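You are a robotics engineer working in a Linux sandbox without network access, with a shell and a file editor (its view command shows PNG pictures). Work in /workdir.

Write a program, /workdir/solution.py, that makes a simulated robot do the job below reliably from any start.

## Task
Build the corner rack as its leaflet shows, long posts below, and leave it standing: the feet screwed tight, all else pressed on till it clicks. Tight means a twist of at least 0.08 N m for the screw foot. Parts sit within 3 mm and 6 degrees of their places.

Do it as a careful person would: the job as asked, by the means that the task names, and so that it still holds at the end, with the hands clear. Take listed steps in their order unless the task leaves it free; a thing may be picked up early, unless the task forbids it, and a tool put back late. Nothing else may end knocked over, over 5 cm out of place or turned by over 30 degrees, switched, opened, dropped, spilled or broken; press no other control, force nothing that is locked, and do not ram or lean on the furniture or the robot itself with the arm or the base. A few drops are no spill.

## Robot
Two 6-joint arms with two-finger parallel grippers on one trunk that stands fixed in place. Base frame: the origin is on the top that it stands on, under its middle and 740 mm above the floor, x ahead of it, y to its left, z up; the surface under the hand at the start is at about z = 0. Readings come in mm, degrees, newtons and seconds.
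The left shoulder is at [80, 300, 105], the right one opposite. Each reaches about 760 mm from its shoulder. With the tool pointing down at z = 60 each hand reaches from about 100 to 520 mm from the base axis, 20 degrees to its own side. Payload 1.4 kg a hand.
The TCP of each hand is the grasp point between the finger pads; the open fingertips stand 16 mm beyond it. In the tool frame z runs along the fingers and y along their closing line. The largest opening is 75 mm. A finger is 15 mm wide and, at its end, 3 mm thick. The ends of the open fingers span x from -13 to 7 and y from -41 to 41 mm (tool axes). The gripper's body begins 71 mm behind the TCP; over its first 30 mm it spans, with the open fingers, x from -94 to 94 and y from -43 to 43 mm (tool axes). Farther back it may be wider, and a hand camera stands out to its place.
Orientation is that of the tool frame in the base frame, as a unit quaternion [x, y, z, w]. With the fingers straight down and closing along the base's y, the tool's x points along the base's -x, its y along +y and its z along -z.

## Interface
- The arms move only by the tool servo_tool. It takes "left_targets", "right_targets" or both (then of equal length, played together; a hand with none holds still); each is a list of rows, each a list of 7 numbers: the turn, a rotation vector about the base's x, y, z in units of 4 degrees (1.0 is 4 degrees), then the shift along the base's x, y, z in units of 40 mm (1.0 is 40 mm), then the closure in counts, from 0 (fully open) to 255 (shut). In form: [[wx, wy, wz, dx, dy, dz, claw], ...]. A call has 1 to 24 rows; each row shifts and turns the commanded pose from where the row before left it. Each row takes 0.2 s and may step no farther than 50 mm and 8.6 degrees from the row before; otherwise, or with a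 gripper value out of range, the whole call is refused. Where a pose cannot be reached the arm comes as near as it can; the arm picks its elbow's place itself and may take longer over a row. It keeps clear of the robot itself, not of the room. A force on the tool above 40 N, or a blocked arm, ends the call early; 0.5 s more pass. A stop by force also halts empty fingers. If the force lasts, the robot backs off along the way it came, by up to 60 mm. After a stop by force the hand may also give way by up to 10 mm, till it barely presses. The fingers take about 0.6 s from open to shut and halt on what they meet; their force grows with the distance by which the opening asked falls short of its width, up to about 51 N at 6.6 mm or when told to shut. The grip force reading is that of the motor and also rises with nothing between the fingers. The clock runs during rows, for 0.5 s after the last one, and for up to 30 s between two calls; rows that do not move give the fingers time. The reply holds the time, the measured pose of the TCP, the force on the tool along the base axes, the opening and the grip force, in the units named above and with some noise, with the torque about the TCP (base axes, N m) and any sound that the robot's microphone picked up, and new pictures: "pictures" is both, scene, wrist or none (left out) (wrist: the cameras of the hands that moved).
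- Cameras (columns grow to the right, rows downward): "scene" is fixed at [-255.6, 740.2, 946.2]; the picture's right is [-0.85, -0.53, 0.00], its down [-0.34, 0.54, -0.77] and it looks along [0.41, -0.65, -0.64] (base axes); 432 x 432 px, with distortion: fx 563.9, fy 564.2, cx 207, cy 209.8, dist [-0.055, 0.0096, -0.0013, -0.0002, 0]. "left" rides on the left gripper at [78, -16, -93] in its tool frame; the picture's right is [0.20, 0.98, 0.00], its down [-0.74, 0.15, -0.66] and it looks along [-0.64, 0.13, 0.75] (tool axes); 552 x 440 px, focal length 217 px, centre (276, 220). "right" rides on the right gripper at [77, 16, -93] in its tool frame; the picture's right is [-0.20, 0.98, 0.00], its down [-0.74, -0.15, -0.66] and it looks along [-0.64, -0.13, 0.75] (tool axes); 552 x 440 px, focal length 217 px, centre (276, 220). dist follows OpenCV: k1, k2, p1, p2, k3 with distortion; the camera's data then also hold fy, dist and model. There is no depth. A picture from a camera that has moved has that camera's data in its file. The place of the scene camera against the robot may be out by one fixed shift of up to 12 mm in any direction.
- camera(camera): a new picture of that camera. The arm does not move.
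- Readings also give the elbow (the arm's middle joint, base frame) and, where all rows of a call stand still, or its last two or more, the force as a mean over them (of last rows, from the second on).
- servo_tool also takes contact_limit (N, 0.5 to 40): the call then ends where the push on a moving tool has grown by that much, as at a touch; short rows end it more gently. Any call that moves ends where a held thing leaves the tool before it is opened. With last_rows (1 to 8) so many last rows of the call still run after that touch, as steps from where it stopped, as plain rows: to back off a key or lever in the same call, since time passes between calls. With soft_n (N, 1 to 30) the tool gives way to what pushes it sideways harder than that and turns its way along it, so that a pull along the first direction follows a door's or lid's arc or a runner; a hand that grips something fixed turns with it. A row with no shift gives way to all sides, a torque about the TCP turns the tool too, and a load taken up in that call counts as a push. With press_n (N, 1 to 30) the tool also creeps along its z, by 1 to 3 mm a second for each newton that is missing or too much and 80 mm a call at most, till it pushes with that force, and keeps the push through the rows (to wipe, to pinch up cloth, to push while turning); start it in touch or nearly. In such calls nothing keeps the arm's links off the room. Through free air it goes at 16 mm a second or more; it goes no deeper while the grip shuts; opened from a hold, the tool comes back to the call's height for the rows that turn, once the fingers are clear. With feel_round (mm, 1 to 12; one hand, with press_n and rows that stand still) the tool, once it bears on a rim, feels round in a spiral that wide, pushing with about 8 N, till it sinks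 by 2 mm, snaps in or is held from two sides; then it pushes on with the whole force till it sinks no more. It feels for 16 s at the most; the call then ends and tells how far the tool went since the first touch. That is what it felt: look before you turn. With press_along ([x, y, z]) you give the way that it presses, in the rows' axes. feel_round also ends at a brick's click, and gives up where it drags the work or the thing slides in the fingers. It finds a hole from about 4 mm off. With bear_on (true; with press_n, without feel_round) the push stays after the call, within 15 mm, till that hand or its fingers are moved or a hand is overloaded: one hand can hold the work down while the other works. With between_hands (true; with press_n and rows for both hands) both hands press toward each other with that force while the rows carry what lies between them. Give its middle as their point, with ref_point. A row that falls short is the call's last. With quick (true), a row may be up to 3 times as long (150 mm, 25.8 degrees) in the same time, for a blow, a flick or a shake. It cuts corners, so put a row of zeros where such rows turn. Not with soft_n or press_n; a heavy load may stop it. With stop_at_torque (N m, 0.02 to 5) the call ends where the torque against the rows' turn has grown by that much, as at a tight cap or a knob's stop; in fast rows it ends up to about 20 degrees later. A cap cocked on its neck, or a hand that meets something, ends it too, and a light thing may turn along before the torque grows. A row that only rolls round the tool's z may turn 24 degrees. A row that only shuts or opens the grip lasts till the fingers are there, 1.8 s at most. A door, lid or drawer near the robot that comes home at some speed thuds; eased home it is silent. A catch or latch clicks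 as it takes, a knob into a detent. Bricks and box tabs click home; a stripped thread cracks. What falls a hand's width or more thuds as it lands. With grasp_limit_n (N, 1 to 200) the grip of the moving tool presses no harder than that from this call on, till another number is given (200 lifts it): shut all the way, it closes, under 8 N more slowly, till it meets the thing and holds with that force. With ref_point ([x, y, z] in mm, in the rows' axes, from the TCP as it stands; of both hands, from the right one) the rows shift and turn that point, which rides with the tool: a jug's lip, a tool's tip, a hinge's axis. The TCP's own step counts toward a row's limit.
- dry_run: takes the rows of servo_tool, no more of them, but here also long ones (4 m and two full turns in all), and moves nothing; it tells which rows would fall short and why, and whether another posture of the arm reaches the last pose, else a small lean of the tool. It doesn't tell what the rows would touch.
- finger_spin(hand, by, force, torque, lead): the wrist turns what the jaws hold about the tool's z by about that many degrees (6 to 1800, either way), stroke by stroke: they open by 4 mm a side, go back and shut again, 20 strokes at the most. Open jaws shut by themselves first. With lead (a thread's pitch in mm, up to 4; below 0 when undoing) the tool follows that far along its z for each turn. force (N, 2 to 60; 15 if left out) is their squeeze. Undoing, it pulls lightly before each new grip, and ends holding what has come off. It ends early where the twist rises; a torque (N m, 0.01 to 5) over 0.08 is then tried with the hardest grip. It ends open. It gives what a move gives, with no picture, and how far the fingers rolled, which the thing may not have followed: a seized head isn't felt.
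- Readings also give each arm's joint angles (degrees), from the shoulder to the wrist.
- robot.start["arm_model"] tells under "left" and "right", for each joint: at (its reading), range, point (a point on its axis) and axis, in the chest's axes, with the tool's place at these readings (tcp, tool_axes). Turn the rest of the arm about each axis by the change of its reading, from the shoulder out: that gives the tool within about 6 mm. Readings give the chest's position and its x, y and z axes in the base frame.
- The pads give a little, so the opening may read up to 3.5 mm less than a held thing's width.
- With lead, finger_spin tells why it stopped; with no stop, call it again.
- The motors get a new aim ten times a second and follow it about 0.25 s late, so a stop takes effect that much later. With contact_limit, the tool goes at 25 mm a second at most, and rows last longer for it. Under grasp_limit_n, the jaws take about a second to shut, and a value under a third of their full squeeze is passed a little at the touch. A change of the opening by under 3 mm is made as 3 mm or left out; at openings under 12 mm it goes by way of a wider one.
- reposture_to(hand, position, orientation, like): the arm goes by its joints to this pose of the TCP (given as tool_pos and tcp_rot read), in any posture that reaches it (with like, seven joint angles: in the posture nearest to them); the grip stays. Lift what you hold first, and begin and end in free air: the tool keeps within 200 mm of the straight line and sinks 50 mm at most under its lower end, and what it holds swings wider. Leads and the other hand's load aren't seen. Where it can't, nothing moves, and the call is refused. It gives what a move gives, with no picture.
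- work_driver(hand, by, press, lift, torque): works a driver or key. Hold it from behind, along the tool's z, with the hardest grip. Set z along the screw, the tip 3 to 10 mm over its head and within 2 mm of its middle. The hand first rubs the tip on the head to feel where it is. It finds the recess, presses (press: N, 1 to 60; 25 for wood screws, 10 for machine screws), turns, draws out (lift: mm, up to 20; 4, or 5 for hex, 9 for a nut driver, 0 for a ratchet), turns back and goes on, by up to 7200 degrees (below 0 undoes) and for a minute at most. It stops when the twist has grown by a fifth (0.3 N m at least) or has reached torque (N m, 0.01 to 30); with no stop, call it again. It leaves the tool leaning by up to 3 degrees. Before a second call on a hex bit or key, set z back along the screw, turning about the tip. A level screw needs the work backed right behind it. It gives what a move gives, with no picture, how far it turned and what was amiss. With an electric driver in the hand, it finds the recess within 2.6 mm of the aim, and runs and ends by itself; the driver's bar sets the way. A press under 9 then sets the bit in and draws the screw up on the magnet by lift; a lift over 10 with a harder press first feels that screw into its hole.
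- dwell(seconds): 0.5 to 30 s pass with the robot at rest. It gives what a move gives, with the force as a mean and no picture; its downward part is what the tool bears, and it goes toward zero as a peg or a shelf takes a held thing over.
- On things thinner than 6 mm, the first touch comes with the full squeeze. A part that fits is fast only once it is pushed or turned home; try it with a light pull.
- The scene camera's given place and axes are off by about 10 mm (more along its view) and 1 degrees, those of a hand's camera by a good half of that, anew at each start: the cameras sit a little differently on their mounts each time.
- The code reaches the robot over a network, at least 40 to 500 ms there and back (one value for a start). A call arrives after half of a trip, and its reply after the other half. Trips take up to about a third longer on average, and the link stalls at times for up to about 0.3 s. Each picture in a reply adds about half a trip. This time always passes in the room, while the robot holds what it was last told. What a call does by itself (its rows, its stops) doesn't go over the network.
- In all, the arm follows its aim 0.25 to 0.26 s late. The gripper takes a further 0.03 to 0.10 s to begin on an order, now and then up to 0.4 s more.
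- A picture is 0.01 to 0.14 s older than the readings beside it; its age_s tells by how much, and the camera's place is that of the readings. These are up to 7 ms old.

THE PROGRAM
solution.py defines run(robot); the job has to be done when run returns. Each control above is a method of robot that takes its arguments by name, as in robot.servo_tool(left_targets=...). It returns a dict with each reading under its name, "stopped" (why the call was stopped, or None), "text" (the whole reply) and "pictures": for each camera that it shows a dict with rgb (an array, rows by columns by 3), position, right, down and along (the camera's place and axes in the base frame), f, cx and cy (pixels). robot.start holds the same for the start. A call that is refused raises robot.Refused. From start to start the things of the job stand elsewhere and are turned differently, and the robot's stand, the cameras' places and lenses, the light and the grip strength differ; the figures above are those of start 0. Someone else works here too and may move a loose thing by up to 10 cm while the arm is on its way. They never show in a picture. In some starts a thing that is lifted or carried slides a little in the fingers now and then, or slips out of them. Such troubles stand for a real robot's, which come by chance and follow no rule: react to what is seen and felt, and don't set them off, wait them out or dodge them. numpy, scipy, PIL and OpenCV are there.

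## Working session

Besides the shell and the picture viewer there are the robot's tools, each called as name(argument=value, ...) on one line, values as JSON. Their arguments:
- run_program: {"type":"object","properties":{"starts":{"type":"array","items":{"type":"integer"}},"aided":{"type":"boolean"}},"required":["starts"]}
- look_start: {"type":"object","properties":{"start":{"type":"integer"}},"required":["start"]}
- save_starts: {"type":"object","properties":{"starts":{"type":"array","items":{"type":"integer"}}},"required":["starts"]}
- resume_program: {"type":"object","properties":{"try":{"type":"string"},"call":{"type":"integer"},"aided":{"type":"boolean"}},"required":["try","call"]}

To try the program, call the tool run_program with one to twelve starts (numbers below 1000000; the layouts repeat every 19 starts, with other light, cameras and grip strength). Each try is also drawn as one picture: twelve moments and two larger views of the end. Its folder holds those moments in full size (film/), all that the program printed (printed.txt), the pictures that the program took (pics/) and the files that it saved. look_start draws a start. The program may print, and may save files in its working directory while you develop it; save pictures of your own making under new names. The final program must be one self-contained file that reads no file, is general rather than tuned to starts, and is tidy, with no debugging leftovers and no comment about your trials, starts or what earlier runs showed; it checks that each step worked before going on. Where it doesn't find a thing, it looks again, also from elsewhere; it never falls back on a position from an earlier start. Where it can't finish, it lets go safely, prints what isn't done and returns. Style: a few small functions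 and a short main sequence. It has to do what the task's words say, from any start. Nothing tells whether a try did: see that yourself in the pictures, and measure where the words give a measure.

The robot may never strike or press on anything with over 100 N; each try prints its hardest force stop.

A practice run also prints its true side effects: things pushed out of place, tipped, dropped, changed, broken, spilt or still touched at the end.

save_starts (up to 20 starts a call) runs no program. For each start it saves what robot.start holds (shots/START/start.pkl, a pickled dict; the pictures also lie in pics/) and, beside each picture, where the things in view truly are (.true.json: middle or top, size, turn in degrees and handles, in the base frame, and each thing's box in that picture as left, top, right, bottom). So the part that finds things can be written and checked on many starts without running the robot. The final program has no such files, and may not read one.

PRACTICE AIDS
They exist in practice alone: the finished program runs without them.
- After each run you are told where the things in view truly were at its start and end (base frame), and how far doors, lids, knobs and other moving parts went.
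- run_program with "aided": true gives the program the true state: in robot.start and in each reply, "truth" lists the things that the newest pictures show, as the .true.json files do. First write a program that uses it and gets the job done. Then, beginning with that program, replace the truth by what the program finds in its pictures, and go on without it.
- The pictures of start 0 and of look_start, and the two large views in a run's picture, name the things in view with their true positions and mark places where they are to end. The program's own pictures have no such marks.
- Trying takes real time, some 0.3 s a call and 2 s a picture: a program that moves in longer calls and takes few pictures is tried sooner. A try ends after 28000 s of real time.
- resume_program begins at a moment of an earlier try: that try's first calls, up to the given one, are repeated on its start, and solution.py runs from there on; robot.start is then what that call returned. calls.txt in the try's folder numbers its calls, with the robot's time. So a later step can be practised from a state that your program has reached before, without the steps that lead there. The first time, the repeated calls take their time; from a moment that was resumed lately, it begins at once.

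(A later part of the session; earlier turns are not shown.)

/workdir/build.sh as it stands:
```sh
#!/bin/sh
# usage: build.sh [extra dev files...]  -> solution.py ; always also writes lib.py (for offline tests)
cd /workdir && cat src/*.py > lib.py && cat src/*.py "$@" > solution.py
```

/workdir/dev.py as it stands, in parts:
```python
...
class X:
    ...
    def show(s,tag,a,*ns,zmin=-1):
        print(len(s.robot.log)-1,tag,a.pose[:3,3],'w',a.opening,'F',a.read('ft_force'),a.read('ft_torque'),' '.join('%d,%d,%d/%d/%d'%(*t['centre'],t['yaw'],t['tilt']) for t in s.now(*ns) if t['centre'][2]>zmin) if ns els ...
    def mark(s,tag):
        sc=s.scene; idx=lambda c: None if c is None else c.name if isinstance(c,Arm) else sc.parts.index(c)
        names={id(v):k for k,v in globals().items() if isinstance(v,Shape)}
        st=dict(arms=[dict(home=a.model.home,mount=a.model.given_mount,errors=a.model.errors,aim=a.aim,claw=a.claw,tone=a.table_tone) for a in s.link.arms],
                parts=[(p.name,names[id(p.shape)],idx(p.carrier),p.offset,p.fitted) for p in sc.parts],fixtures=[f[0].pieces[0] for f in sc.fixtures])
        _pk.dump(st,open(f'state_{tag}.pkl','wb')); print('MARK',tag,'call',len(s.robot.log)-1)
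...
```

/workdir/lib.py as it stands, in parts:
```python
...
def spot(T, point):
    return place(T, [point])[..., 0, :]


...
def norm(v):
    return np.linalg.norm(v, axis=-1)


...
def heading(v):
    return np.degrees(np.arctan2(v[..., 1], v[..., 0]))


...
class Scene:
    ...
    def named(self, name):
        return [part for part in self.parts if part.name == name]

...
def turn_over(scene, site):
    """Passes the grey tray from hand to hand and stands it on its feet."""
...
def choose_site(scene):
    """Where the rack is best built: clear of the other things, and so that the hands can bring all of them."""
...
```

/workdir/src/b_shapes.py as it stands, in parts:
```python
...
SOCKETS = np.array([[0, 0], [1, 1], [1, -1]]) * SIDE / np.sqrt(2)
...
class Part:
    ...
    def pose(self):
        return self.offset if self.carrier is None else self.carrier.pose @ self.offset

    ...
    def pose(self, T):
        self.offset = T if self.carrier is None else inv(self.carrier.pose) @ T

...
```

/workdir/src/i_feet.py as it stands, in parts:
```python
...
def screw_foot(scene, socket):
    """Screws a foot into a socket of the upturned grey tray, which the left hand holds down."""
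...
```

```bash
cd /workdir; cat src/c_vision.py src/d_find.py src/e_calib.py
```

```text
# ---------------------------------------------------------------- pictures

FOCAL, CENTRE, SIZE = 217.0, np.array([275.5, 219.5]), np.array([552, 440])


def pixels(points):
    """Pixels of points given in the camera's frame."""
    return FOCAL * points[..., :2] / np.maximum(points[..., 2:], 1.0) + CENTRE


def sample(image, at):
    """An image's values at pixel positions."""
    if image.ndim == 3:
        return np.stack([sample(image[..., c], at) for c in range(image.shape[2])], -1)
    return map_coordinates(image, [at[..., 1], at[..., 0]], order=1, mode="nearest")


class View:
    """What a hand's camera sees at given joint readings."""

    def __init__(self, arm, reading):
        self.arm, self.reading, self.opening = arm, reading, arm.opening
        self.locate()

    def locate(self):
        self.tool = self.arm.model.true_pose(self.reading)
        self.camera = self.tool @ self.arm.model.mount

    def project(self, points):
        return pixels(place(inv(self.camera), points))

    def on_level(self, at, z):
        """Where the rays through these pixels meet the level z."""
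        rays = np.c_[(at - CENTRE) / FOCAL, np.ones(len(at))] @ self.camera[:3, :3].T
        return self.camera[:3, 3] + rays * ((z - self.camera[2, 3]) / np.minimum(rays[:, 2], -1e-3))[:, None]

    def sees(self, points, blockers=(), slack=1.5):
        """Which points are in the picture and hidden neither by the hand nor by a (shape, pose) blocker."""
        local = place(inv(self.camera), points)
        seen = (local[:, 2] > 20) & (np.abs(pixels(local) - CENTRE) < SIZE / 2 - 4).all(1)
        hand = [(FINGERS[s], self.tool @ shift(y=s * self.opening / 2)) for s in (1, -1)] + [(PALM, self.tool)]
        for shape, T in hand + list(blockers):
            seen[seen] = ~shape.hides(spot(inv(T), self.camera[:3, 3]), place(inv(T), points[seen]), slack)
        return seen


class Shot(View):
    """A picture from a hand's camera."""

    def __init__(self, arm, rgb):
        super().__init__(arm, arm.reading)
        self.rgb, self.tones = rgb, np.log(cv2.GaussianBlur(rgb.astype("f4"), (0, 0), 0.5) + 12)


def sharp_edges(shot, shape, T, blockers):
    """The visible edge points of a shape (in its frame) and their normals in the picture."""
    edges = shape.edges[shot.sees(place(T, shape.edges[:, :3]), [(shape, T), *blockers])]
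    along = unit(shot.project(place(T, edges[:, :3] + 0.1 * edges[:, 3:])) - shot.project(place(T, edges[:, :3])))
    return edges[:, :3], along[:, ::-1] * [-1, 1]


def outline(shot, shape, T, blockers):
    """The visible points of a shape's outline (in its frame) and their outward normals in the picture."""
    points, normals, view = [], [], inv(shot.camera) @ T
    for piece in shape.pieces:
        at = np.clip(pixels(place(view, piece)), -600, 1200)
        loop = cv2.convexHull(at.astype("f4"), returnPoints=False).ravel()
        loop = np.r_[loop, loop[0]]
        sides = np.diff(at[loop], axis=0)
        run = np.r_[0, np.cumsum(norm(sides))]
        stops = np.arange(1, run[-1], 2.0)
        points.append(np.stack([np.interp(stops, run, axis) for axis in piece[loop].T], 1))
        normals.append(unit(sides[np.searchsorted(run, stops) - 1])[:, ::-1] * [1, -1])
    points, normals = np.vstack(points), np.vstack(normals)
    beyond = place(inv(view), 3 * (place(view, points) + np.c_[normals, np.zeros(len(points))]))
    seen = ~shape.hides(inv(view)[:3, 3], beyond) & shot.sees(place(T, points), blockers)
    return points[seen], normals[seen]


def strongest_step(shot, at, normals, span, tint):
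    """For each pixel, the place along its normal where the tone changes most (or a tint ends), if there is one."""
    offsets = np.arange(-span - 0.5, span + 0.51, 0.25)
    tones = sample(shot.tones, at[:, None] + offsets[:, None] * normals[:, None])
    change, offsets = tones[:, :-4] - tones[:, 4:], offsets[2:-2]
    change = norm(change) if tint is None else change @ tint
    best, height = change.argmax(1), change.max(1)
    peak = np.clip(change - 0.7 * height[:, None], 0, None) * (np.abs(offsets - offsets[best, None]) < 1.3)
    found = (best > 0) & (best < len(offsets) - 1) & (height > 0.05)
    blur = 0.0 if tint is None else 0.35  # a dark or strongly coloured thing looks this much smaller
    return at + ((peak * offsets).sum(1) / (peak.sum(1) + 1e-9) + blur)[:, None] * normals, found


def edge_equations(shot, shape, T, blockers, span, slip):
    """Rows of an edge point's miss, its normal and its derivatives by a nudge; and the number of points tried."""
    points, normals = (sharp_edges if shape.tint is None else outline)(shot, shape, T, blockers)
    points = place(T, points)
    at = shot.project(points)
    target, found = strongest_step(shot, at + slip, normals, span, shape.tint)
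    slopes = np.stack([((shot.project(points + 0.01 * e) - at) * normals).sum(1) / 0.01 for e in np.eye(3)], 1)
    turns = np.radians(np.cross(points - spot(T, shape.middle), slopes))
    return np.c_[((target - at) * normals).sum(1), normals, turns, slopes][found], len(points)


class Fit:
    """A shape's pose, refined on its edges. `doubt`: degrees and mm by which the guess may be out, along `axes`.

    Each of several pictures may slip a little against the others, as the arm's place is not known exactly.
    """

    def __init__(self, shape, guess, shots, doubt, blockers=(), spans=(4, 3, 2, 2, 1.5, 1.5), axes=np.eye(4)):
        axes, count = np.kron(np.eye(2), axes[:3, :3]), len(shots)
        prior = block_diag(axes / np.square(doubt) @ axes.T, np.eye(2 * count) * (4 if count > 1 else 1e9))
        self.pose, step = guess, np.zeros(6 + 2 * count)
        for span in spans:
            rows, tried = zip(*[edge_equations(shot, shape, self.pose, blockers, span, slip)
                                for shot, slip in zip(shots, step[6:].reshape(-1, 2))])
            slopes = np.c_[np.vstack(rows)[:, 3:], block_diag(*[r[:, 1:3] for r in rows])]
            misses, drift = np.vstack(rows)[:, 0], np.r_[gap(self.pose, guess, shape.middle), np.zeros(2 * count)]
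            step[:6] = 0
            for _ in range(4):
                weighted = slopes.T / (1 + ((misses - slopes @ step) / (span / 4)) ** 2)
                step = np.linalg.solve(weighted @ slopes + prior, weighted @ misses - prior @ drift)
            self.pose = nudge(self.pose, step[:6], shape.middle)
        self.certainty, self.hits = (weighted @ slopes)[:6, :6], int((np.abs(misses - slopes @ step) < 0.8).sum())
        self.quality = self.hits / max(sum(tried), 1)

    @property
    def weights(self):
        """The matrix that turns a step away from this fit into misses of unit spread."""
        return inv(np.linalg.cholesky(inv(self.certainty + 1e-4 * np.eye(6)) + np.diag([0.15] * 3 + [0.4] * 3) ** 2))


# ---------------------------------------------------------------- finding trays

def round_spots(shot):
    """Centres of the small spots that are darker than their surroundings in some colour."""
    darker = (np.log(cv2.medianBlur(shot.rgb, 25).astype("f4") + 12) - shot.tones).max(2) > 0.22
    _, _, stats, centres = cv2.connectedComponentsWithStats(darker.astype("u1"), connectivity=4)
    w, h, area = stats[:, 2:].T
    return centres[(area > 5) & (area < 300) & (area > 0.5 * w * h) & (np.maximum(w, h) < 2.8 * np.minimum(w, h))]


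def drain_matches(points):
    """Ways to lay a tray's drain holes on points of a level, best first, as (point, hole) index arrays."""
    holes, seen = DRAINS[:, 0] + 1j * DRAINS[:, 1], points[:, 0] + 1j * points[:, 1]
    a, b = np.nonzero(np.abs(np.abs(holes[:, None] - holes) - 20) < 4)
    i, j = np.nonzero(np.triu(np.abs(np.abs(seen[:, None] - seen) - 21) < 7))
    if len(i) < 8:
        return []
    picks = np.linspace(0, len(i) - 1, min(len(i), 60)).astype(int)
    i, j = i[picks, None], j[picks, None]
    factor = (seen[j] - seen[i]) / (holes[b] - holes[a])
    laid = (seen[i][..., None] + factor[..., None] * (holes - holes[a, None])).reshape(-1, len(holes))
    distance, nearest = cKDTree(points[:, :2]).query(np.stack([laid.real, laid.imag], -1))
    close = distance < 3.5
    return [(nearest[k][close[k]], np.flatnonzero(close[k]))
            for k in np.argsort(-np.exp(-(distance / 3) ** 2).sum(1))[:150] if close[k].sum() >= 8]


def pose_from_drains(shot, spots, pairs, z):
    """The pose of a tray, seen from the side whose floor lies at z in its frame, and the spots that it explains."""
    holes, (used, matched) = DRAINS * [1, 1 if z else -1, 1] + z * UP, pairs
    lens = np.array([[FOCAL, 0, CENTRE[0]], [0, FOCAL, CENTRE[1]], [0, 0, 1]])
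    for limit in (4, 2.5, 1.5):
        if len(used) < 8:
            return None, used
        _, w, p = cv2.solvePnP(holes[matched], spots[used], lens, None, flags=cv2.SOLVEPNP_SQPNP)
        T = pose(Rotation.from_rotvec(w.ravel()).as_matrix(), p.ravel())
        distance, nearest = cKDTree(spots).query(pixels(place(T, holes)))
        used, matched = nearest[distance < limit], np.flatnonzero(distance < limit)
    return shot.camera @ T, used


def tray_name(shot, T):
    """A tray's name by the colour of its floor."""
    floor = place(T, np.vstack([arc(r, 1, np.linspace(-30, 30, 15)) for r in (46, 66, 86, 105)]))
    floor = floor[shot.sees(floor)]
    if len(floor) < 10:
        return None
    red, green, blue = np.median(sample(shot.tones, shot.project(floor)), axis=0) - shot.arm.table_tone
    return "pink" if red - 2 * green + blue > 0.22 else "grey" if green < 0.2 else "white"


def trays_in(shot):
    """The trays that a picture shows well, as a dict of name and fit."""
    spots, found = round_spots(shot), {}
    for _ in range(3):
        if len(spots) < 12:
            break
        options = [(*pose_from_drains(shot, spots, pairs, FLOOR_TOP), pairs)
                   for pairs in drain_matches(shot.on_level(spots, 15))[:25]]
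        if not options:
            break
        upright, used, pairs = max(options, key=lambda option: len(option[1]))
        if len(used) < 13:
            break
        name, inverted = tray_name(shot, upright), upright @ shift(z=FLOOR_TOP) @ turn(0, 180)
        shape = TOP_TRAY if name == "white" else TRAY
        fit = max((Fit(shape, T, [shot], [3] * 3 + [5] * 3) for T in (upright, inverted)), key=lambda f: f.hits)
        if name and fit.quality > 0.55 and name not in found:
            found[name] = fit
        spots = np.delete(spots, used, axis=0)
    return found


# ---------------------------------------------------------------- finding the block and the small parts

RANDOM = np.random.default_rng(0)
VOXEL = 3.0
FLAT, STANDING, ANY_WAY = [0.2, 0.2, 4, 5, 5, 0.3], [4, 4, 4, 3, 3, 0.3], [6, 6, 6, 4, 4, 4]


def top_view(shots, xs, ys, z):
    """Tones against the table's on a level, as the median of the pictures that show each point."""
    points = np.stack(grid(xs, ys, [z]), 1)
    tones = np.ma.masked_all((len(shots), len(points), 3))
    for layer, shot in zip(tones, shots):
        seen = shot.sees(points)
        layer[seen] = sample(shot.tones, shot.project(points[seen])) - shot.arm.table_tone
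    return np.ma.median(tones, axis=0).filled(0).reshape(len(xs), len(ys), 3)


def look_up(volume, low, points):
    """A voxel volume's values at points; zero outside it."""
    cells = np.rint((points - low) / VOXEL).astype(int)
    inside = ((cells >= 0) & (cells < volume.shape)).all(-1)
    return volume[tuple(np.moveaxis(cells * inside[..., None], -1, 0))] * inside


def climb(score, poses, freedom, keep=120):
    """Improves the best of many poses by random steps. Returns them best first, with their scores."""
    poses = poses[np.argsort(-np.concatenate([score(chunk) for chunk in np.array_split(poses, 20)]))[:keep]]
    for size in np.geomspace(8, 1, 14):
        steps = RANDOM.normal(size=(16 * len(poses), 6)) * freedom * size
        steps[:len(poses)] = 0
        tried = np.tile(poses, (16, 1, 1))
        tried[:, :3, :3] = Rotation.from_rotvec(steps[:, :3], degrees=True).as_matrix() @ tried[:, :3, :3]
        tried[:, :3, 3] += steps[:, 3:]
        scores = score(tried).reshape(16, -1)
        poses = tried.reshape(16, -1, 4, 4)[scores.argmax(0), np.arange(len(poses))]
    order = np.argsort(-scores.max(0))
    return poses[order], scores.max(0)[order]


def find_block(shots):
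    """The fit of the block: a rectangle that is browner than the table around it and dark at its holes."""
    low = np.array([40.0, -660, 0])
    tones = top_view(shots, np.arange(low[0], 660, VOXEL), np.arange(low[1], 100, VOXEL), BLOCK_TOP)[:, :, None]
    brown, dark = np.clip(tones @ [0.75, -1, 0], 0, 0.25), np.clip(gaussian_filter(tones @ BLACK, 1.5), 0.3, 1)
    inner, outer = [BLOCK.edges[:320:3, :3] * [1 + d / 142, 1 + d / 84, 0] for d in (-7, 9)]
    holes = np.stack(grid(list(BLOCK_ROWS.values()), BLOCK_COLUMNS, [0]), 1)

    def score(poses):
        contrast = look_up(brown, low, place(poses, inner)) - look_up(brown, low, place(poses, outer))
        return contrast.mean(-1) + 0.3 * look_up(dark, low, place(poses, holes)).mean(-1)

    x, y, yaw = grid(np.arange(180, 520, 12), np.arange(-540, -100, 12), np.arange(0, 360, 6))
    best = climb(score, shift(x, y) @ turn(2, yaw), [0, 0, 0.4, 1, 1, 0])[0][0]
    return Fit(BLOCK, best, best_views(shots, BLOCK, best, (), 6), FLAT, spans=(6, 5, 4, 3, 2, 1.5))


def tinted(shot, tint):
    """The pixels of a part's colour, with its highlights filled in."""
    mask = (shot.tones - shot.arm.table_tone) @ tint > (0.22 if tint is BRASS else 0.6)
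    return cv2.erode(cv2.dilate(mask.astype("u1"), np.ones((7, 7))), np.ones((5, 5)))


def silhouette(shot, shape, T):
    """The pixels that a shape covers, and a few more around."""
    mask = np.zeros(SIZE[::-1], "u1")
    for piece in shape.pieces:
        cv2.fillConvexPoly(mask, cv2.convexHull(np.clip(shot.project(place(T, piece)), -3000, 3000).astype("i4")), 1)
    return cv2.dilate(mask, np.ones((11, 11)))


def on_mask(shot, mask, points):
    return look_up(mask.T, 0, shot.project(points) * VOXEL) > 0


class Cloud:
    """The voxels of a region that have a colour in the pictures that show them, known things left out."""

    def __init__(self, shots, tint, low, high, known):
        axes = [np.arange(a, b, VOXEL) for a, b in zip(low, high)]
        points, self.shots, self.low, self.size = np.stack(grid(*axes), 1), shots, np.array(low), list(map(len, axes))
        votes = np.array([on_mask(s, tinted(s, tint), points) for s in shots])
        self.likely = votes.sum(0) >= 2
        self.points, self.votes = points[self.likely], votes[:, self.likely]
        self.seen = np.array([s.sees(self.points, known) for s in shots])
        for shape, T in known:
            if shape.tint is tint:
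                self.remove(shape, T)

    def remove(self, shape, T):
        self.seen &= ~np.array([on_mask(s, silhouette(s, shape, T), self.points) for s in self.shots])

    def search(self, shape):
        """Distinct poses at which a shape fills the cloud, best first."""
        share = np.clip(2 * (self.votes & self.seen).sum(0) / (self.seen.sum(0) + 1.0) - 0.7, 0, 1)
        if (share > 0.3).sum() < 10:
            return []
        volume, count = np.zeros(self.size), 40000
        volume.ravel()[self.likely] = share
        core = shape.middle + RANDOM.uniform(-1, 1, (8000, 3)) * shape.half
        core, volume = core[shape.distance(core) < -1.5][:60], gaussian_filter(volume, 0.7)
        yaw, tilt = RANDOM.uniform(0, 360, (2, count))
        poses = shift(*RANDOM.choice(self.points[share > 0.3], count).T) @ turn(2, yaw) @ turn(1, tilt)
        poses, scores = climb(lambda T: look_up(volume, self.low, place(T, core - shape.middle)).mean(-1),
                              poses @ shift(*(shape.middle - RANDOM.choice(core, count)).T), [2, 2, 2, 0.6, 0.6, 0.6])
        found = []
        for T in poses[scores > 0.15] @ shift(*-shape.middle):
            if all(shape.distance(place(inv(other) @ T, core)).mean() > 1 for other in found):
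                found.append(T)
        return found[:4]


def rested(shape, T):
    """A pose that nearly touches the table, brought down onto it."""
    lowest = place(T, shape.skin)[:, 2].min()
    return shift(z=-lowest * (lowest < 3.5)) @ T


def best_views(shots, shape, T, blockers, count):
    """The pictures that show the most of a part, and largest."""
    points = place(T, shape.skin[::len(shape.skin) // 30 + 1])
    worth = [s.sees(points, blockers).mean() / norm(s.camera[:3, 3] - points.mean(0)) for s in shots]
    return [shots[k] for k in np.argsort(worth)[::-1][:count]]


def find_loose(shape, cloud, blockers):
    """The fit of the best match of a shape in a cloud, or None."""
    fits = []
    for T in cloud.search(shape):
        views, guesses, doubt = best_views(cloud.shots, shape, T, blockers, 4), [T], ANY_WAY
        if shape in (FOOT, FINIAL):
            ways = [np.eye(4), turn(0, 180), *turn(2, np.arange(0, 360, 30)) @ turn(1, 90)]
            guesses = [rested(shape, shift(*spot(T, shape.middle)) @ way @ shift(*-shape.middle)) for way in ways]
            doubt = [1, 1, 15, 4, 4, 3]
        fit = max((Fit(shape, guess, views, doubt, blockers, (4, 3, 2, 1.5)) for guess in guesses), key=lambda f: f.quality)
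        fits.append(Fit(shape, fit.pose, views, doubt, blockers))
        if fits[-1].quality > 0.62:
            break
    return max((f for f in fits if f.quality > 0.42 and f.hits > 40), key=lambda f: f.quality, default=None)


def solid(corners):
    return Shape([corners], 500), np.eye(4)


TABLE = solid(box((-300, 900), (-900, 900), (-100, 0)))


def find_fixtures(shots, trays):
    """The wall on the right, the leaflet, the ground of the kit beyond the trays and the robot's stand."""
    xs, ys = np.arange(120, 640, 2.0), np.arange(-660, 120, 2.0)
    pale = top_view(shots, xs, ys, 0) @ BRASS < -0.1
    table_edge = ys[(pale[xs < 540].mean(0) > 0.6) & (ys < -380)].max(initial=-660)
    foot = xs[(pale[:, np.abs(ys + 140) < 100].mean(1) > 0.7) & (xs > 520)].min(initial=620) - 3
    sheet = ys[(pale[np.abs(xs - foot - 12) < 6].mean(0) < 0.5) & (ys < -140)].max(initial=-660) - 4
    kit = max(place(T, TRAY.skin)[:, 1].max() for T in trays.values()) + 25
    return [solid(box((-300, 900), (-900, table_edge - 7), (0, 900))),
            solid(np.vstack([box((foot, 760), (sheet, 700), [0]), box((foot + 165, 760), (sheet, 700), [330])])),
            solid(box((130, 700), (kit, 700), (0, 60))), solid(barrel((55, 0), (55, 700))),
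            *[solid(box((-40, 100), (y - 105, y + 105), (0, 20))) for y in (-300, 300)],
            *[solid(barrel((55, 0), (55, 150), centre=(60, y))) for y in (-300, 300)]]


# ---------------------------------------------------------------- calibration

SAG = np.array([0.0, 0.04, 0.0, 0.4, 0.9, 0.0])  # degrees by which each joint gives way to a N m
BASE_PITCH = -0.9
# Likely size of the joint offsets, of the camera's turn and shift on its mount, and of the base's turn and shift.
CALIBRATION_DOUBT = np.r_[0.4, 0.3, 0.5, 2.5, 1.5, 2.0, [0.5] * 3, [6.0] * 3, 0.2, 0.3, 0.05, [0.7] * 3]


def sag(q):
    """Degrees by which the joints yield to the arm's own weight."""
    *frames, tool = links((0, 0, 0), q)
    at = [T[..., :3, 3] for T in frames]
    weights = [((at[0] + at[1]) / 2, 13), ((at[1] + at[2]) / 2, 10), (at[3], 5), (spot(tool, (-44, 0, -120)), 10)]
    torques = np.zeros(np.shape(q))
    for j, (T, axis) in enumerate(zip(frames, (1, 1, 1, 0))):
        moment = sum(newtons * (centre - at[j]) / 1000 for centre, newtons in weights[j:])
        torques[..., j + 1] = (np.cross(moment, -UP) * T[..., :3, axis]).sum(-1)
    return torques * SAG


class Calibration:
    """Tells where a hand and its camera truly are from the joint readings, which hold at the home pose."""

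    def __init__(self, base, home, given_mount, errors=np.zeros(18)):
        self.base, self.home, self.given_mount, self.errors = base, home, given_mount, errors
        self.offsets, self.mount = errors[:6], nudge(given_mount, errors[6:12])
        self.frame = nudge(np.eye(4), errors[12:] + [0, BASE_PITCH, 0, 0, 0, 0], base)
        drift = links(base, home)[-1][:3, 3] - self.true_pose(home)[:3, 3]
        self.frame = shift(*(drift + errors[15:])) @ self.frame

    def with_errors(self, errors):
        return Calibration(self.base, self.home, self.given_mount, errors)

    def true_links(self, reading):
        return [self.frame @ T for T in links(self.base, reading + self.offsets + sag(reading))]

    def true_pose(self, reading):
        return self.true_links(reading)[-1]

    def reading_for(self, T):
        q = joints_for(self.base, inv(self.frame) @ T) - self.offsets
        return q - sag(q)

    def room(self, reading):
        """Degrees left to the nearest joint limit, by the readings and in truth."""
        return np.minimum(joint_room(reading), joint_room(reading + self.offsets) + 1)


def table_tone(shots):
    """The table's colour as one camera shows it."""
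    table = np.stack(grid(np.arange(100, 540, 10), np.arange(-420, 250, 10), [0]), 1)
    return np.median(np.vstack([sample(s.tones, s.project(table[s.sees(table)])) for s in shots]), axis=0)


def fingertip_pixels(shots):
    """The ends of the open fingers: the top corners of what stays dark while the hand moves."""
    steady = np.percentile([s.tones[..., 0] for s in shots], 75, axis=0) - shots[0].arm.table_tone[0]
    dark = cv2.resize(steady.astype("f4"), None, fx=4, fy=4) < -0.7
    _, labels, stats, _ = cv2.connectedComponentsWithStats(dark.astype("u1"))
    rows, columns = np.nonzero(labels == 1 + stats[1:, 4].argmax())
    tips = []
    for _ in range(2):
        end = (rows < rows.min() + 10) & (np.abs(columns - columns[rows.argmin()]) < 80)
        tips.append([columns[end].mean(), rows.min()])
        other = np.abs(columns - tips[-1][0]) > 330
        rows, columns = rows[other], columns[other]
    return (np.array(sorted(tips)) + 0.5) / 4 - 0.5


def laid_flat(T, shape):
    """The nearest pose in which a tray lies on the table, either way up."""
    x, y, _ = spot(T, shape.middle)
    return shift(x, y, TRAY_HEIGHT / 2) @ turn(2, heading(T[:3, 0])) @ turn(0, 180 * (lean(T) > 90)) @ shift(*-shape.middle)


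class Sighting:
    """A tray's pose in one camera's frame, with the weights that its fit deserves."""

    def __init__(self, name, shot, fit):
        self.name, self.arm, self.reading = name, shot.arm, shot.reading
        self.seen, self.flat, self.weights = inv(shot.camera) @ fit.pose, laid_flat(fit.pose, TRAY), fit.weights


def calibrate(arms, sightings, fingertips):
    """Fits the arms' errors so that all sightings of each tray agree. Returns the trays' poses."""
    trays = {}
    for name in {s.name for s in sightings}:
        poses = np.array([s.flat for s in sightings if s.name == name])
        trays[name] = min(poses, key=lambda T: norm(gap(poses, T, TRAY.middle)).sum())
    sightings = [s for s in sightings if norm(gap(s.flat, trays[s.name], TRAY.middle)) < 70]
    own = [[s for s in sightings if s.arm is arm] for arm in arms]
    if min(map(len, own)) < 5:
        raise Trouble("too few views of the trays to calibrate the arms")

    def unpack(x):
        models = [arm.model.with_errors(e * CALIBRATION_DOUBT) for arm, e in zip(arms, x[:36].reshape(2, 18))]
        return models, {name: nudge(T, np.r_[0, 0, step, 0], TRAY.middle)
                        for (name, T), step in zip(trays.items(), x[36:].reshape(-1, 3))}

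    def misses(x):
        models, poses = unpack(x)
        out = []
        for model, views, tips in zip(models, own, fingertips):
            seen = model.true_pose(np.array([s.reading for s in views])) @ model.mount @ [s.seen for s in views]
            errors = gap(seen, np.array([poses[s.name] for s in views]), TRAY.middle)
            errors = np.einsum("nij,nj->ni", [s.weights for s in views], errors)
            out.append((errors / (1 + norm(errors)[:, None] ** 2 / 25) ** 0.25).ravel())
            out.append((pixels(place(inv(model.mount), [FINGERTIP * [1, -1, 1], FINGERTIP])) - tips).ravel() / 0.5)
        return np.concatenate([x[:36], *out])

    models, poses = unpack(least_squares(misses, np.zeros(36 + 3 * len(trays)), ftol=1e-5).x)
    for arm, model in zip(arms, models):
        arm.model = model
    return poses
```

View /workdir/start0/pics/000_scene.png

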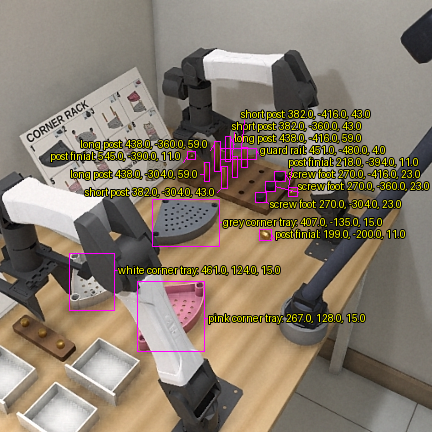

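```bash
cd /workdir; cat > x4.py <<'E'
def experiment(robot):
    x=X(robot); sc,L,R=x.scene,x.L,x.R; x.mark('stock')
    tray,=sc.named('grey tray')
    for socket in sorted(SOCKETS,key=lambda c:norm(spot(tray.pose,[*c,0])-R.base)):
        screw_foot(sc,socket); x.show('foot',R,'grey'); print('  mine',tray.middle)
    x.mark('feet')
    site=choose_site(sc)
    turn_over(sc,site); x.show('flip',L,'grey'); print('  mine',tray.middle,heading(tray.pose[:3,0])+90); x.mark('flip')
E
sed -i 's/^            print("   twist", turned.*# DEV$//' src/i_feet.py; sed -i '/^$/N;/^\n        for k in range(brisk/D' src/i_feet.py; sed -n 45,70p src/i_feet.py; ./build.sh dev.py x4.py; python3 -c "import solution"
```

```text
    arm.settle(shift(z=3) @ tool, 1.5)
    arm.follow([arm.leaning(tool, -HOLD_DOWN * UP, TIP)], 8)


def twist(arm, tools):
    """Turns the gripped foot through these poses, bearing on it. Returns the twist that the wrist feels then."""
    arm.follow(arm.leaning(tools, -FOOT_PUSH * UP), quick=True)
    return arm.read("ft_torque")[2]


def screw_tight(scene, arm, tray, socket, rolls):
    """Turns the gripped foot in, stroke by stroke; near the thread's end in short steps, till the twist rises."""
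    height, running = arm.pose[2, 3] - tray.pose[2, 3], []
    for turned in range(0, MOST_TURNS, np.ptp(rolls)):
        tools = socket_tool(arm, tray.pose, socket, height, rolls)
        brisk = np.clip((FREE_TURNS - turned) // 15, 0, len(rolls) - 1)
        if brisk:
            running.append(twist(arm, tools[1:brisk + 1]))
        for k in range(brisk + 1, len(rolls)):
            felt = twist(arm, tools[k:k + 1])
            print("      ", turned + 15 * k, felt, (arm.aim - arm.reading)[5].round(2), arm.pose[:3, 3] - tools[0, :3, 3]) if felt > 0.12 else 0  # DEV
            if felt > np.median(running) + TIGHT:
                return
        height = TOOL_OVER_TRAY
        back = arm.model.reading_for(socket_tool(arm, tray.pose, socket, height, rolls[::-1]))
        arm.claw = claw_for(42)
```

run_program(starts=[0,11,4,6], aided=true)

```text
start 0: the program ran to its end; ended at 890 s after 351 calls; force stops 0; side effects: none; picture: runs/023_start0/film.png
truly, at the start (base frame, mm): grey corner tray middle [407.0, -135.0, 15.0], turned 70.0 degrees; screw foot middle [270.0, -304.0, 23.0], turned -90.0 degrees; screw foot middle [270.0, -360.0, 23.0], turned -90.0 degrees; screw foot middle [270.0, -416.0, 23.0], turned -90.0 degrees; long post middle [438.0, -304.0, 59.0], turned -90.0 degrees; long post middle [438.0, -360.0, 59.0], turned -90.0 degrees; long post middle [438.0, -416.0, 59.0], turned -90.0 degrees; pink corner tray middle [267.0, 128.0, 15.0], turned -95.0 degrees; short post middle [382.0, -304.0, 43.0], turned -90.0 degrees; short post middle [382.0, -360.0, 43.0], turned -90.0 degrees; short post middle [382.0, -416.0, 43.0], turned -90.0 degrees; white corner tray middle [461.0, 124.0, 15.0], turned -92.0 degrees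; post finial middle [545.0, -390.0, 11.0], turned 137.0 degrees; post finial middle [199.0, -200.0, 11.0], turned -10.0 degrees; post finial middle [218.0, -394.0, 11.0], turned -96.0 degrees; guard rail middle [451.0, -480.0, 4.0], turned 177.0 degrees
truly, at the end (base frame, mm): grey corner tray middle [297.0, -132.0, 15.0], turned 0.0 degrees; screw foot middle [207.0, -105.0, 32.0], turned -135.0 degrees; screw foot middle [297.0, -196.0, 32.0], turned 120.0 degrees; screw foot middle [388.0, -105.0, 32.0], turned 31.0 degrees; long post middle [438.0, -304.0, 59.0], turned -90.0 degrees; long post middle [438.0, -360.0, 59.0], turned -90.0 degrees; long post middle [438.0, -416.0, 59.0], turned -90.0 degrees; pink corner tray middle [267.0, 128.0, 15.0], turned -95.0 degrees; short post middle [382.0, -304.0, 43.0], turned -90.0 degrees; short post middle [382.0, -360.0, 43.0], turned -90.0 degrees; short post middle [382.0, -416.0, 43.0], turned -90.0 degrees; white corner tray middle [461.0, 124.0, 15.0], turned -92.0 degrees; post finial middle [545.0, -390.0, 11.0], turned 137.0 degrees; post finial middle [199.0, -200.0, 11.0], turned -10.0 degrees; post finial middle [218.0, -394.0, 11.0], turned -96.0 degrees; guard rail middle [451.0, -480.0, 4.0], turned 177.0 degrees
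  0.   0.   0. ] 0.3
   measure grey tray q0.94 h192 [-0.  -0.1  0.3  0.5 -0.1  0.1]
   measure grey tray q0.94 h191 [-0.1  0.  -0.1 -0.5 -0.1 -0.2]
   measure grey tray q0.93 h192 [ 0.  -0.1 -0.1  0.   0.   0.2]
       2190 0.23 1.76 [-1.7 -0.  -1.3]
135 foot [ 349.4 -210.8   83.3] w 40.9 F [0.7, -0.6, -0.5] [0.03, -0.02, -0.04] 407,-136,15/70/180
  mine [ 407.2 -134.5   15. ]
   relocate grey tray right [ 295. -190.   30.] [np.float64(7.8), np.float64(7.8), np.float64(7.8), np.float64(8.0), np.float64(8.0)]
   measure grey tray q0.96 h255 [ 0.3 -0.1 -0.8 -0.3 -1.1  0. ]
   gripped grey tray at 26.3 [ 0.1 -0.1  0.2 -0.3  0.1  0.4]
   measure grey tray q0.85 h133 [ 0.   0.2  0.  -1.  -0.5  0.6]
   measure foot q0.74 h54 [ 0.6  0.  -0.1 -0.1 -0.4 -0.2]
   gripped foot at 26.0 [ 0.1  0.1 -0.   0.6  0.1 -0. ]
   together foot [(0, 'r', 0.69, 52), (1, 'r', 0.93, 216)]
       [ 0.9 -2.6 -0.  -2.8 -0.3  5.  -0.3  0.1  0.  -2.1 -0.2  0.1  0.   0.   0.   0.   0.   0. ] 3.7
   measure grey tray q0.91 h189 [-0.  -0.  -1.4 -0.8 -1.9  0.2]
   measure grey tray q0.91 h184 [-0.  -0.  -0.   0.3 -0.4 -0. ]
   measure grey tray q0.91 h187 [-0.   0.   0.2  0.2 -0.4  0.1]
   measure grey tray q0.91 h180 [ 0.   0.   0.2  0.6 -0.7  0. ]
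   measure grey tray q0.93 h187 [-0.  -0.   0.4  1.1 -1.2  0.1]
       2295 0.2 2.92 [ 4.1 -1.6 -4.2]
270 foot [ 300.6 -197.1   79.5] w 40.9 F [-0.9, -0.5, -0.8] [0.04, 0.01, -0.01] 298,-132,15/1/180
  mine [ 294.2 -131.1   15.5]
   measure foot q0.58 h45 [ 0.5 -0.3 -0.2 -2.   0.1 -0.2]
   gripped foot at 26.0 [-0.2  0.   0.2  0.6 -0.3  0.1]
   together foot [(0, 'r', 0.65, 52), (1, 'r', 0.95, 207)]
       [-0.2 -0.4  0.   0.5 -0.4 -0.2  0.2 -0.4  1.8  3.5  0.1 -0.7  0.   0.   0.   0.   0.   0. ] 1.7
   measure grey tray q0.86 h131 [-0.  -0.  -0.9 -0.1 -0.3  0.4]
   measure grey tray q0.88 h134 [ 0.  -0.  -0.  -0.8 -0.1 -0. ]
   measure grey tray q0.90 h139 [-0.   0.  -0.7 -0.3 -0.9  0. ]
       2175 0.25 3.39 [-1.6 -5.5 -5.4]
350 foot [ 388.3 -112.2   78.7] w 41.2 F [0.4, 1.8, -0.3] [-0.04, -0.05, -0.01] 297,-132,15/0/180
  mine [ 296.4 -132.2   15.2]
MARK feet call 351
Traceback (most recent call last):
  File "solution.py", line 1700, in run
    try: experiment(robot)
         ~~~~~~~~~~^^^^^^^
  File "solution.py", line 1732, in experiment
    site=choose_site(sc)
  File "solution.py", line 1657, in choose_site
    raise Trouble("there is no room to build the rack")
<run_path>.Trouble: there is no room to build the rack

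calls 352 real 576

start 11: the program ran to its end; ended at 347 s after 149 calls; force stops 0; side effects: none; picture: runs/023_start11/film.png
truly, at the start (base frame, mm): grey corner tray middle [378.0, -68.0, 15.0], turned 95.0 degrees; screw foot middle [284.0, -258.0, 23.0], turned -90.0 degrees; screw foot middle [284.0, -314.0, 23.0], turned -90.0 degrees; screw foot middle [284.0, -370.0, 23.0], turned -90.0 degrees; long post middle [452.0, -260.0, 59.0], turned -90.0 degrees; long post middle [452.0, -316.0, 59.0], turned -90.0 degrees; long post middle [452.0, -372.0, 59.0], turned -90.0 degrees; pink corner tray middle [166.0, 55.0, 15.0], turned 87.0 degrees; short post middle [396.0, -259.0, 43.0], turned -90.0 degrees; short post middle [396.0, -315.0, 43.0], turned -90.0 degrees; short post middle [396.0, -371.0, 43.0], turned -90.0 degrees; white corner tray middle [413.0, 172.0, 15.0], turned -85.0 degrees; post finial middle [210.0, -336.0, 11.0], turned -7.0 degrees; post finial middle [299.0, -204.0, 11.0], turned 16.0 degrees; post finial middle [210.0, -289.0, 11.0], turned -30.0 degrees; guard rail middle [204.0, -137.0, 4.0], turned 72.0 degrees
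truly, at the end (base frame, mm): grey corner tray middle [376.0, -69.0, 15.0], turned 93.0 degrees; screw foot middle [353.0, -161.0, 32.0], turned -170.0 degrees; screw foot middle [284.0, -314.0, 23.0], turned -90.0 degrees; screw foot middle [284.0, -370.0, 23.0], turned -90.0 degrees; long post middle [452.0, -260.0, 59.0], turned -90.0 degrees; long post middle [452.0, -316.0, 59.0], turned -90.0 degrees; long post middle [452.0, -372.0, 59.0], turned -90.0 degrees; pink corner tray middle [166.0, 55.0, 15.0], turned 87.0 degrees; short post middle [396.0, -259.0, 43.0], turned -90.0 degrees; short post middle [396.0, -315.0, 43.0], turned -90.0 degrees; short post middle [396.0, -371.0, 43.0], turned -90.0 degrees; white corner tray middle [413.0, 172.0, 15.0], turned -85.0 degrees; post finial middle [210.0, -336.0, 11.0], turned -7.0 degrees; post finial middle [299.0, -204.0, 11.0], turned 16.0 degrees; post finial middle [210.0, -289.0, 11.0], turned -30.0 degrees; guard rail middle [204.0, -137.0, 4.0], turned 72.0 degrees
MARK stock call 62
   measure foot q0.69 h44 [ 0.1 -0.1  0.3  0.1  0.1  0. ]
   gripped foot at 26.4 [ 0.  -0.2 -0.   0.1 -0.5  0.5]
   together foot [(0, 'r', 0.69, 49), (1, 'r', 0.95, 215)]
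       [ 0.7  2.6 -0.  -2.6 -0.4  2.7 -0.2  0.1  0.3 -0.1  1.1 -0.4  0.   0.   0.   0.   0.   0. ] 2.4
   measure grey tray q0.92 h167 [-0.  -0.1 -0.1  0.4  0.2  0.2]
   measure grey tray q0.92 h166 [-0.  -0.  -0.3 -0.3  0.5  0.2]
   measure grey tray q0.92 h168 [-0.  -0.  -0.1  0.9 -0.5  0.4]
       2055 0.16 0.08 [-0.1 -1.  -2.4]
       2280 0.13 0.14 [-2.8 -0.4 -2.2]
       2295 0.18 0.64 [-2.7 -0.4 -2.3]
       2310 0.3 1.33 [-5.  -1.1 -2.5]
145 foot [ 353.1 -159.9   85. ] w 41.0 F [0.2, 1.3, -0.8] [0.0, -0.01, 0.0] 376,-69,15/93/180
  mine [378.2 -67.4  15.4]
   relocate grey tray right [269.2 -14.1  30. ] [np.float64(5.5), np.float64(5.5), np.float64(5.6), np.float64(7.0), np.float64(5.2)]
   measure grey tray q0.35 h90 [-0.2  2.  -3.3 -1.5  0.4 -0.1]
Traceback (most recent call last):
  File "solution.py", line 1700, in run
    try: experiment(robot)
         ~~~~~~~~~~^^^^^^^
  File "solution.py", line 1730, in experiment
    screw_foot(sc,socket); x.show('foot',R,'grey'); print('  mine',tray.middle)
    ~~~~~~~~~~^^^^^^^^^^^
  File "solution.py", line 1518, in screw_foot
    relocate(scene, tray, handy_spots(tray, socket), lambda T: plan_screwing(scene, arm, tray, T, socket)[0], foot_grips(scene, tray))
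    ~~~~~~~~^^^^^^^^^^^^^^^^^^^^^^^^^^^^^^^^^^^^^^^^^^^^^^^^^^^^^^^^^^^^^^^^^^^^^^^^^^^^^^^^^^^^^^^^^^^^^^^^^^^^^^^^^^^^^^^^^^^^^^^^^^
  File "solution.py", line 1343, in relocate
    fetch(scene, errand)
    ~~~~~^^^^^^^^^^^^^^^
  File "solution.py", line 1296, in fetch
    pick(scene, errand.arm, errand.part, errand.grasp, errand.grips.width)
    ~~~~^^^^^^^^^^^^^^^^^^^^^^^^^^^^^^^^^^^^^^^^^^^^^^^^^^^^^^^^^^^^^^^^^^
  File "solution.py", line 1282, in pick
    measure(scene, part, [arm.look()], RESTING if part.carrier is not arm.other else ANY_WAY)
    ~~~~~~~^^^^^^^^^^^^^^^^^^^^^^^^^^^^^^^^^^^^^^^^^^^^^^^^^^^^^^^^^^^^^^^^^^^^^^^^^^^^^^^^^^
  File "solution.py", line 1246, in measure
    raise Missing(part)
<run_path>.Missing: the grey tray is not where it was

calls 150 real 311

start 4: the program ran to its end; ended at 663 s after 345 calls; force stops 0; side effects: rk low is still touched; rk foot1 is still touched; picture: runs/023_start4/film.png
truly, at the start (base frame, mm): grey corner tray middle [351.0, -95.0, 15.0], turned 91.0 degrees; screw foot middle [270.0, -254.0, 23.0], turned -90.0 degrees; screw foot middle [270.0, -310.0, 23.0], turned -90.0 degrees; screw foot middle [270.0, -366.0, 23.0], turned -90.0 degrees; long post middle [438.0, -254.0, 59.0], turned -90.0 degrees; long post middle [438.0, -310.0, 59.0], turned -90.0 degrees; long post middle [438.0, -366.0, 59.0], turned -90.0 degrees; pink corner tray middle [208.0, 146.0, 15.0], turned 88.0 degrees; short post middle [382.0, -254.0, 43.0], turned -90.0 degrees; short post middle [382.0, -310.0, 43.0], turned -90.0 degrees; short post middle [382.0, -366.0, 43.0], turned -90.0 degrees; white corner tray middle [448.0, 135.0, 15.0], turned -89.0 degrees; post finial middle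 [326.0, -366.0, 25.0], turned -50.0 degrees; post finial middle [209.0, -212.0, 11.0], turned 162.0 degrees; post finial middle [277.0, -422.0, 11.0], turned 161.0 degrees; guard rail middle [493.0, -101.0, 4.0], turned -105.0 degrees
truly, at the end (base frame, mm): grey corner tray middle [322.0, -101.0, 15.0], turned -123.0 degrees; screw foot middle [395.0, -40.0, 32.0], turned -101.0 degrees; screw foot middle [296.0, -192.0, 32.0], turned -37.0 degrees; screw foot middle [270.0, -366.0, 23.0], turned -90.0 degrees; long post middle [438.0, -254.0, 59.0], turned -90.0 degrees; long post middle [438.0, -310.0, 59.0], turned -90.0 degrees; long post middle [438.0, -366.0, 59.0], turned -90.0 degrees; pink corner tray middle [208.0, 146.0, 15.0], turned 88.0 degrees; short post middle [382.0, -254.0, 43.0], turned -90.0 degrees; short post middle [382.0, -310.0, 43.0], turned -90.0 degrees; short post middle [382.0, -366.0, 43.0], turned -90.0 degrees; white corner tray middle [448.0, 135.0, 15.0], turned -89.0 degrees; post finial middle [326.0, -366.0, 25.0], turned -50.0 degrees; post finial middle [209.0, -212.0, 11.0], turned 162.0 degrees; guard rail middle [493.0, -101.0, 4.0], turned -105.0 degrees; post block middle [375.0, -310.0, 11.0], turned -90.0 degrees
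MARK stock call 62
   measure foot q0.69 h44 [ 0.1 -0.1  0.1  1.3 -0.6 -0. ]
   gripped foot at 26.0 [-0.3  0.2  0.2 -0.   0.2 -0.5]
   together foot [(0, 'r', 0.54, 34), (1, 'r', 0.71, 150)]
       [-0.  -3.2  0.  -1.5 -0.1  3.9 -0.6  0.3  0.   1.1  1.1  0.1  0.   0.   0.   0.   0.   0. ] 1.7
   measure grey tray q0.78 h138 [-0.  -0.1  0.6  0.8 -0.3  0. ]
   measure grey tray q0.77 h131 [-0.  -0.1 -0.5 -0.1 -1.1 -0. ]
   measure grey tray q0.79 h132 [ 0.  -0.1 -0.2 -0.3  0.1 -0.1]
       2370 0.17 1.43 [-1.7 -2.  -2.4]
       2385 0.15 1.41 [-1.9 -1.9 -2.6]
       2400 0.13 1.21 [-1.1 -0.7 -3.1]
       2415 0.24 2.04 [-1.4 -0.9 -3.5]
157 foot [ 324.  -187.4   82.5] w 41.0 F [0.5, 0.7, -0.4] [0.01, -0.03, 0.01] 351,-96,15/91/180
  mine [351.4 -94.9  15.1]
   relocate grey tray right [269.2 -64.1  30. ] [np.float64(5.4), np.float64(5.5), np.float64(5.3), np.float64(5.5), np.float64(5.5)]
   measure grey tray q0.83 h166 [ 0.4 -0.  -0.7 -1.5  0.3  0.4]
   gripped grey tray at 26.6 [-0.1 -0.4  0.2 -0.3  0.2  0.4]
   measure grey tray q0.62 h105 [ 0.9  0.3 -0.2 -0.   1.7 -1.1]
   measure foot q0.69 h44 [ 0.1  0.4  0.2  2.  -0.2  0.1]
   gripped foot at 26.5 [ 0.1 -0.1 -0.   0.9  0.2  1.5]
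   together foot [(0, 'r', 0.62, 44), (1, 'r', 0.77, 226)]
       [-0.3 -1.2  0.  -1.4 -0.1  2.7 -0.8  0.6  0.5  0.5 -2.4  1.6  0.   0.   0.   0.   0.   0. ] 2.0
   measure grey tray q0.84 h179 [ 0.1 -0.1  0.  -0.3  0.1  0. ]
   measure grey tray q0.85 h177 [ 0.1 -0.  -0.3  0.4 -0.9 -0.1]
   measure grey tray q0.87 h180 [ 0.1 -0.1  0.1  0.   0.4  0. ]
Traceback (most recent call last):
  File "solution.py", line 1700, in run
    try: experiment(robot)
         ~~~~~~~~~~^^^^^^^
  File "solution.py", line 1730, in experiment
    screw_foot(sc,socket); x.show('foot',R,'grey'); print('  mine',tray.middle)
    ~~~~~~~~~~^^^^^^^^^^^
  File "solution.py", line 1533, in screw_foot
    screw_tight(scene, arm, tray, socket, rolls)
    ~~~~~~~~~~~^^^^^^^^^^^^^^^^^^^^^^^^^^^^^^^^^
  File "solution.py", line 1496, in screw_tight
    raise Trouble("a foot does not come tight")
<run_path>.Trouble: a foot does not come tight

calls 346 real 501

start 6: the program ran to its end; ended at 881 s after 417 calls; force stops 0; side effects: none; picture: runs/023_start6/film.png
truly, at the start (base frame, mm): grey corner tray middle [326.0, -82.0, 15.0], turned 94.0 degrees; screw foot middle [270.0, -254.0, 23.0], turned -90.0 degrees; screw foot middle [270.0, -310.0, 23.0], turned -90.0 degrees; screw foot middle [270.0, -366.0, 23.0], turned -90.0 degrees; long post middle [438.0, -254.0, 59.0], turned -90.0 degrees; long post middle [438.0, -310.0, 59.0], turned -90.0 degrees; long post middle [438.0, -366.0, 59.0], turned -90.0 degrees; pink corner tray middle [240.0, 169.0, 15.0], turned 28.0 degrees; short post middle [382.0, -254.0, 43.0], turned -90.0 degrees; short post middle [382.0, -310.0, 43.0], turned -90.0 degrees; short post middle [382.0, -366.0, 43.0], turned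 -90.0 degrees; white corner tray middle [469.0, 160.0, 15.0], turned -90.0 degrees; post finial middle [512.0, -94.0, 11.0], turned -174.0 degrees; post finial middle [173.0, -232.0, 11.0], turned -23.0 degrees; post finial middle [387.0, -420.0, 11.0], turned 179.0 degrees; guard rail middle [511.0, -377.0, 4.0], turned 41.0 degrees
truly, at the end (base frame, mm): grey corner tray middle [264.0, -58.0, 31.0], turned 136.0 degrees; screw foot middle [348.0, -101.0, 14.0], turned 46.0 degrees; screw foot middle [218.0, 25.0, 14.0], turned -88.0 degrees; screw foot middle [220.0, -103.0, 14.0], turned -61.0 degrees; long post middle [438.0, -254.0, 59.0], turned -90.0 degrees; long post middle [438.0, -310.0, 59.0], turned -90.0 degrees; long post middle [438.0, -366.0, 59.0], turned -90.0 degrees; pink corner tray middle [240.0, 169.0, 15.0], turned 28.0 degrees; short post middle [382.0, -254.0, 43.0], turned -90.0 degrees; short post middle [382.0, -310.0, 43.0], turned -90.0 degrees; short post middle [382.0, -366.0, 43.0], turned -90.0 degrees; white corner tray middle [469.0, 160.0, 15.0], turned -90.0 degrees; post finial middle [512.0, -94.0, 11.0], turned -174.0 degrees; post finial middle [173.0, -232.0, 11.0], turned -23.0 degrees; post finial middle [387.0, -420.0, 11.0], turned 179.0 degrees; guard rail middle [511.0, -377.0, 4.0], turned 41.0 degrees
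 0.1 -0.2  1.  -1. ]
   measure foot q0.81 h51 [ 0.1  0.1 -0.5  1.3  0.2 -0. ]
   gripped foot at 26.2 [-0.1 -0.2  0.1  0.5 -0.2  0.7]
   together foot [(0, 'r', 0.59, 38), (1, 'r', 0.93, 254)]
       [-0.4  2.1  0.   0.1 -0.   0.8 -0.4 -0.1  0.3 -0.2 -0.7  0.2  0.   0.   0.   0.   0.   0. ] 0.9
   measure grey tray q0.96 h197 [ 0.1 -0.   0.4  0.5 -2.6 -0.1]
   measure grey tray q0.97 h196 [ 0.1 -0.1  1.   1.5 -0.4  0.1]
   measure grey tray q0.98 h191 [ 0.  -0.   1.1  0.9 -1.1 -0.1]
       2370 0.14 1.92 [ 2.1 -2.9  2.7]
       2385 0.26 2.5 [ 1.6 -3.   2.7]
257 foot [ 305.8 -199.2   92.8] w 40.7 F [-0.8, -0.3, -1.2] [0.01, -0.02, 0.06] 326,-107,15/-119/180
  mine [ 325.2 -104.1   15.1]
   relocate grey tray right [ 295. -190.   30.] [np.float64(7.8), np.float64(8.0), np.float64(7.8), np.float64(7.8), np.float64(8.0)]
   measure grey tray q0.73 h212 [-0.   0.2  0.9  0.9 -1.8  0.1]
   gripped grey tray at 26.2 [ 0.2 -0.2 -0.3  0.9 -0.1 -0.1]
   measure grey tray q0.67 h159 [-0.4  0.8  0.4 -0.3  0.4 -0.1]
   measure foot q0.61 h39 [-0.1 -0.2 -0.1 -0.  -0.  -0.1]
   gripped foot at 26.2 [-0.  -0.  -0.3 -0.8  0.  -0. ]
   together foot [(0, 'r', 0.62, 39), (1, 'r', 0.92, 231)]
       [ 0.7 -3.5 -0.  -0.7 -0.3  2.9 -0.3  0.1  0.2 -1.9 -3.   0.1  0.   0.   0.   0.   0.   0. ] 2.3
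   measure grey tray q0.93 h168 [ 0.   0.   0.7  1.3 -2.   0. ]
   measure grey tray q0.95 h182 [ 0.  -0.   0.9  1.4 -1.2  0.1]
   measure grey tray q0.94 h181 [ 0.   0.   0.6  1.2 -1.3 -0. ]
   measure grey tray q0.93 h185 [ 0.   0.   0.7  0.7 -1.3 -0. ]
   measure grey tray q0.98 h199 [ 0.  -0.   0.5  1.3 -1.3  0. ]
       2295 0.19 1.8 [ 0.9 -2.7  2.1]
383 foot [ 303.1 -203.7   90.6] w 41.0 F [0.2, 0.8, -1.3] [0.03, 0.01, -0.03] 300,-139,15/4/180
  mine [ 299.  -136.3   15.2]
MARK feet call 384
   site 260 -60 45 6.0 26.5 [inf, 1.8, 1.8, inf, inf, inf]
   handover 1.0237879594417363 1.0237879594417363 [308.4  38.8 166. ] [0.1 0.9 0.4] 4.109951443355843
   measure grey tray q0.96 h198 [ 0.4  0.1  0.4  2.3 -0.9 -0.1]
   gripped grey tray at 25.8 [-0.1  0.1  0.   0.3  0.6  0.2]
   measure grey tray q0.59 h113 [-1.2  0.1  0.4  0.  -0.1 -0.4]
   measure grey tray q0.79 h345 [ 1.5 -0.3 -0.4 -2.5 -2.7 -2.1]
   gripped grey tray at 3.0 [-0.1  0.7  0.2  0.  -0.2  0.7]
   measure grey tray q0.57 h217 [-0.3  0.1  2.7  2.9 -1.8  1.4]
416 flip [311.5 299.3 198.7] w 16.7 F [2.0, 0.2, 1.2] [0.01, -0.01, -0.04] 264,-58,31/136/0
  mine [262.3 -57.7  31. ] 135.0
MARK flip call 417
calls 418 real 616
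```

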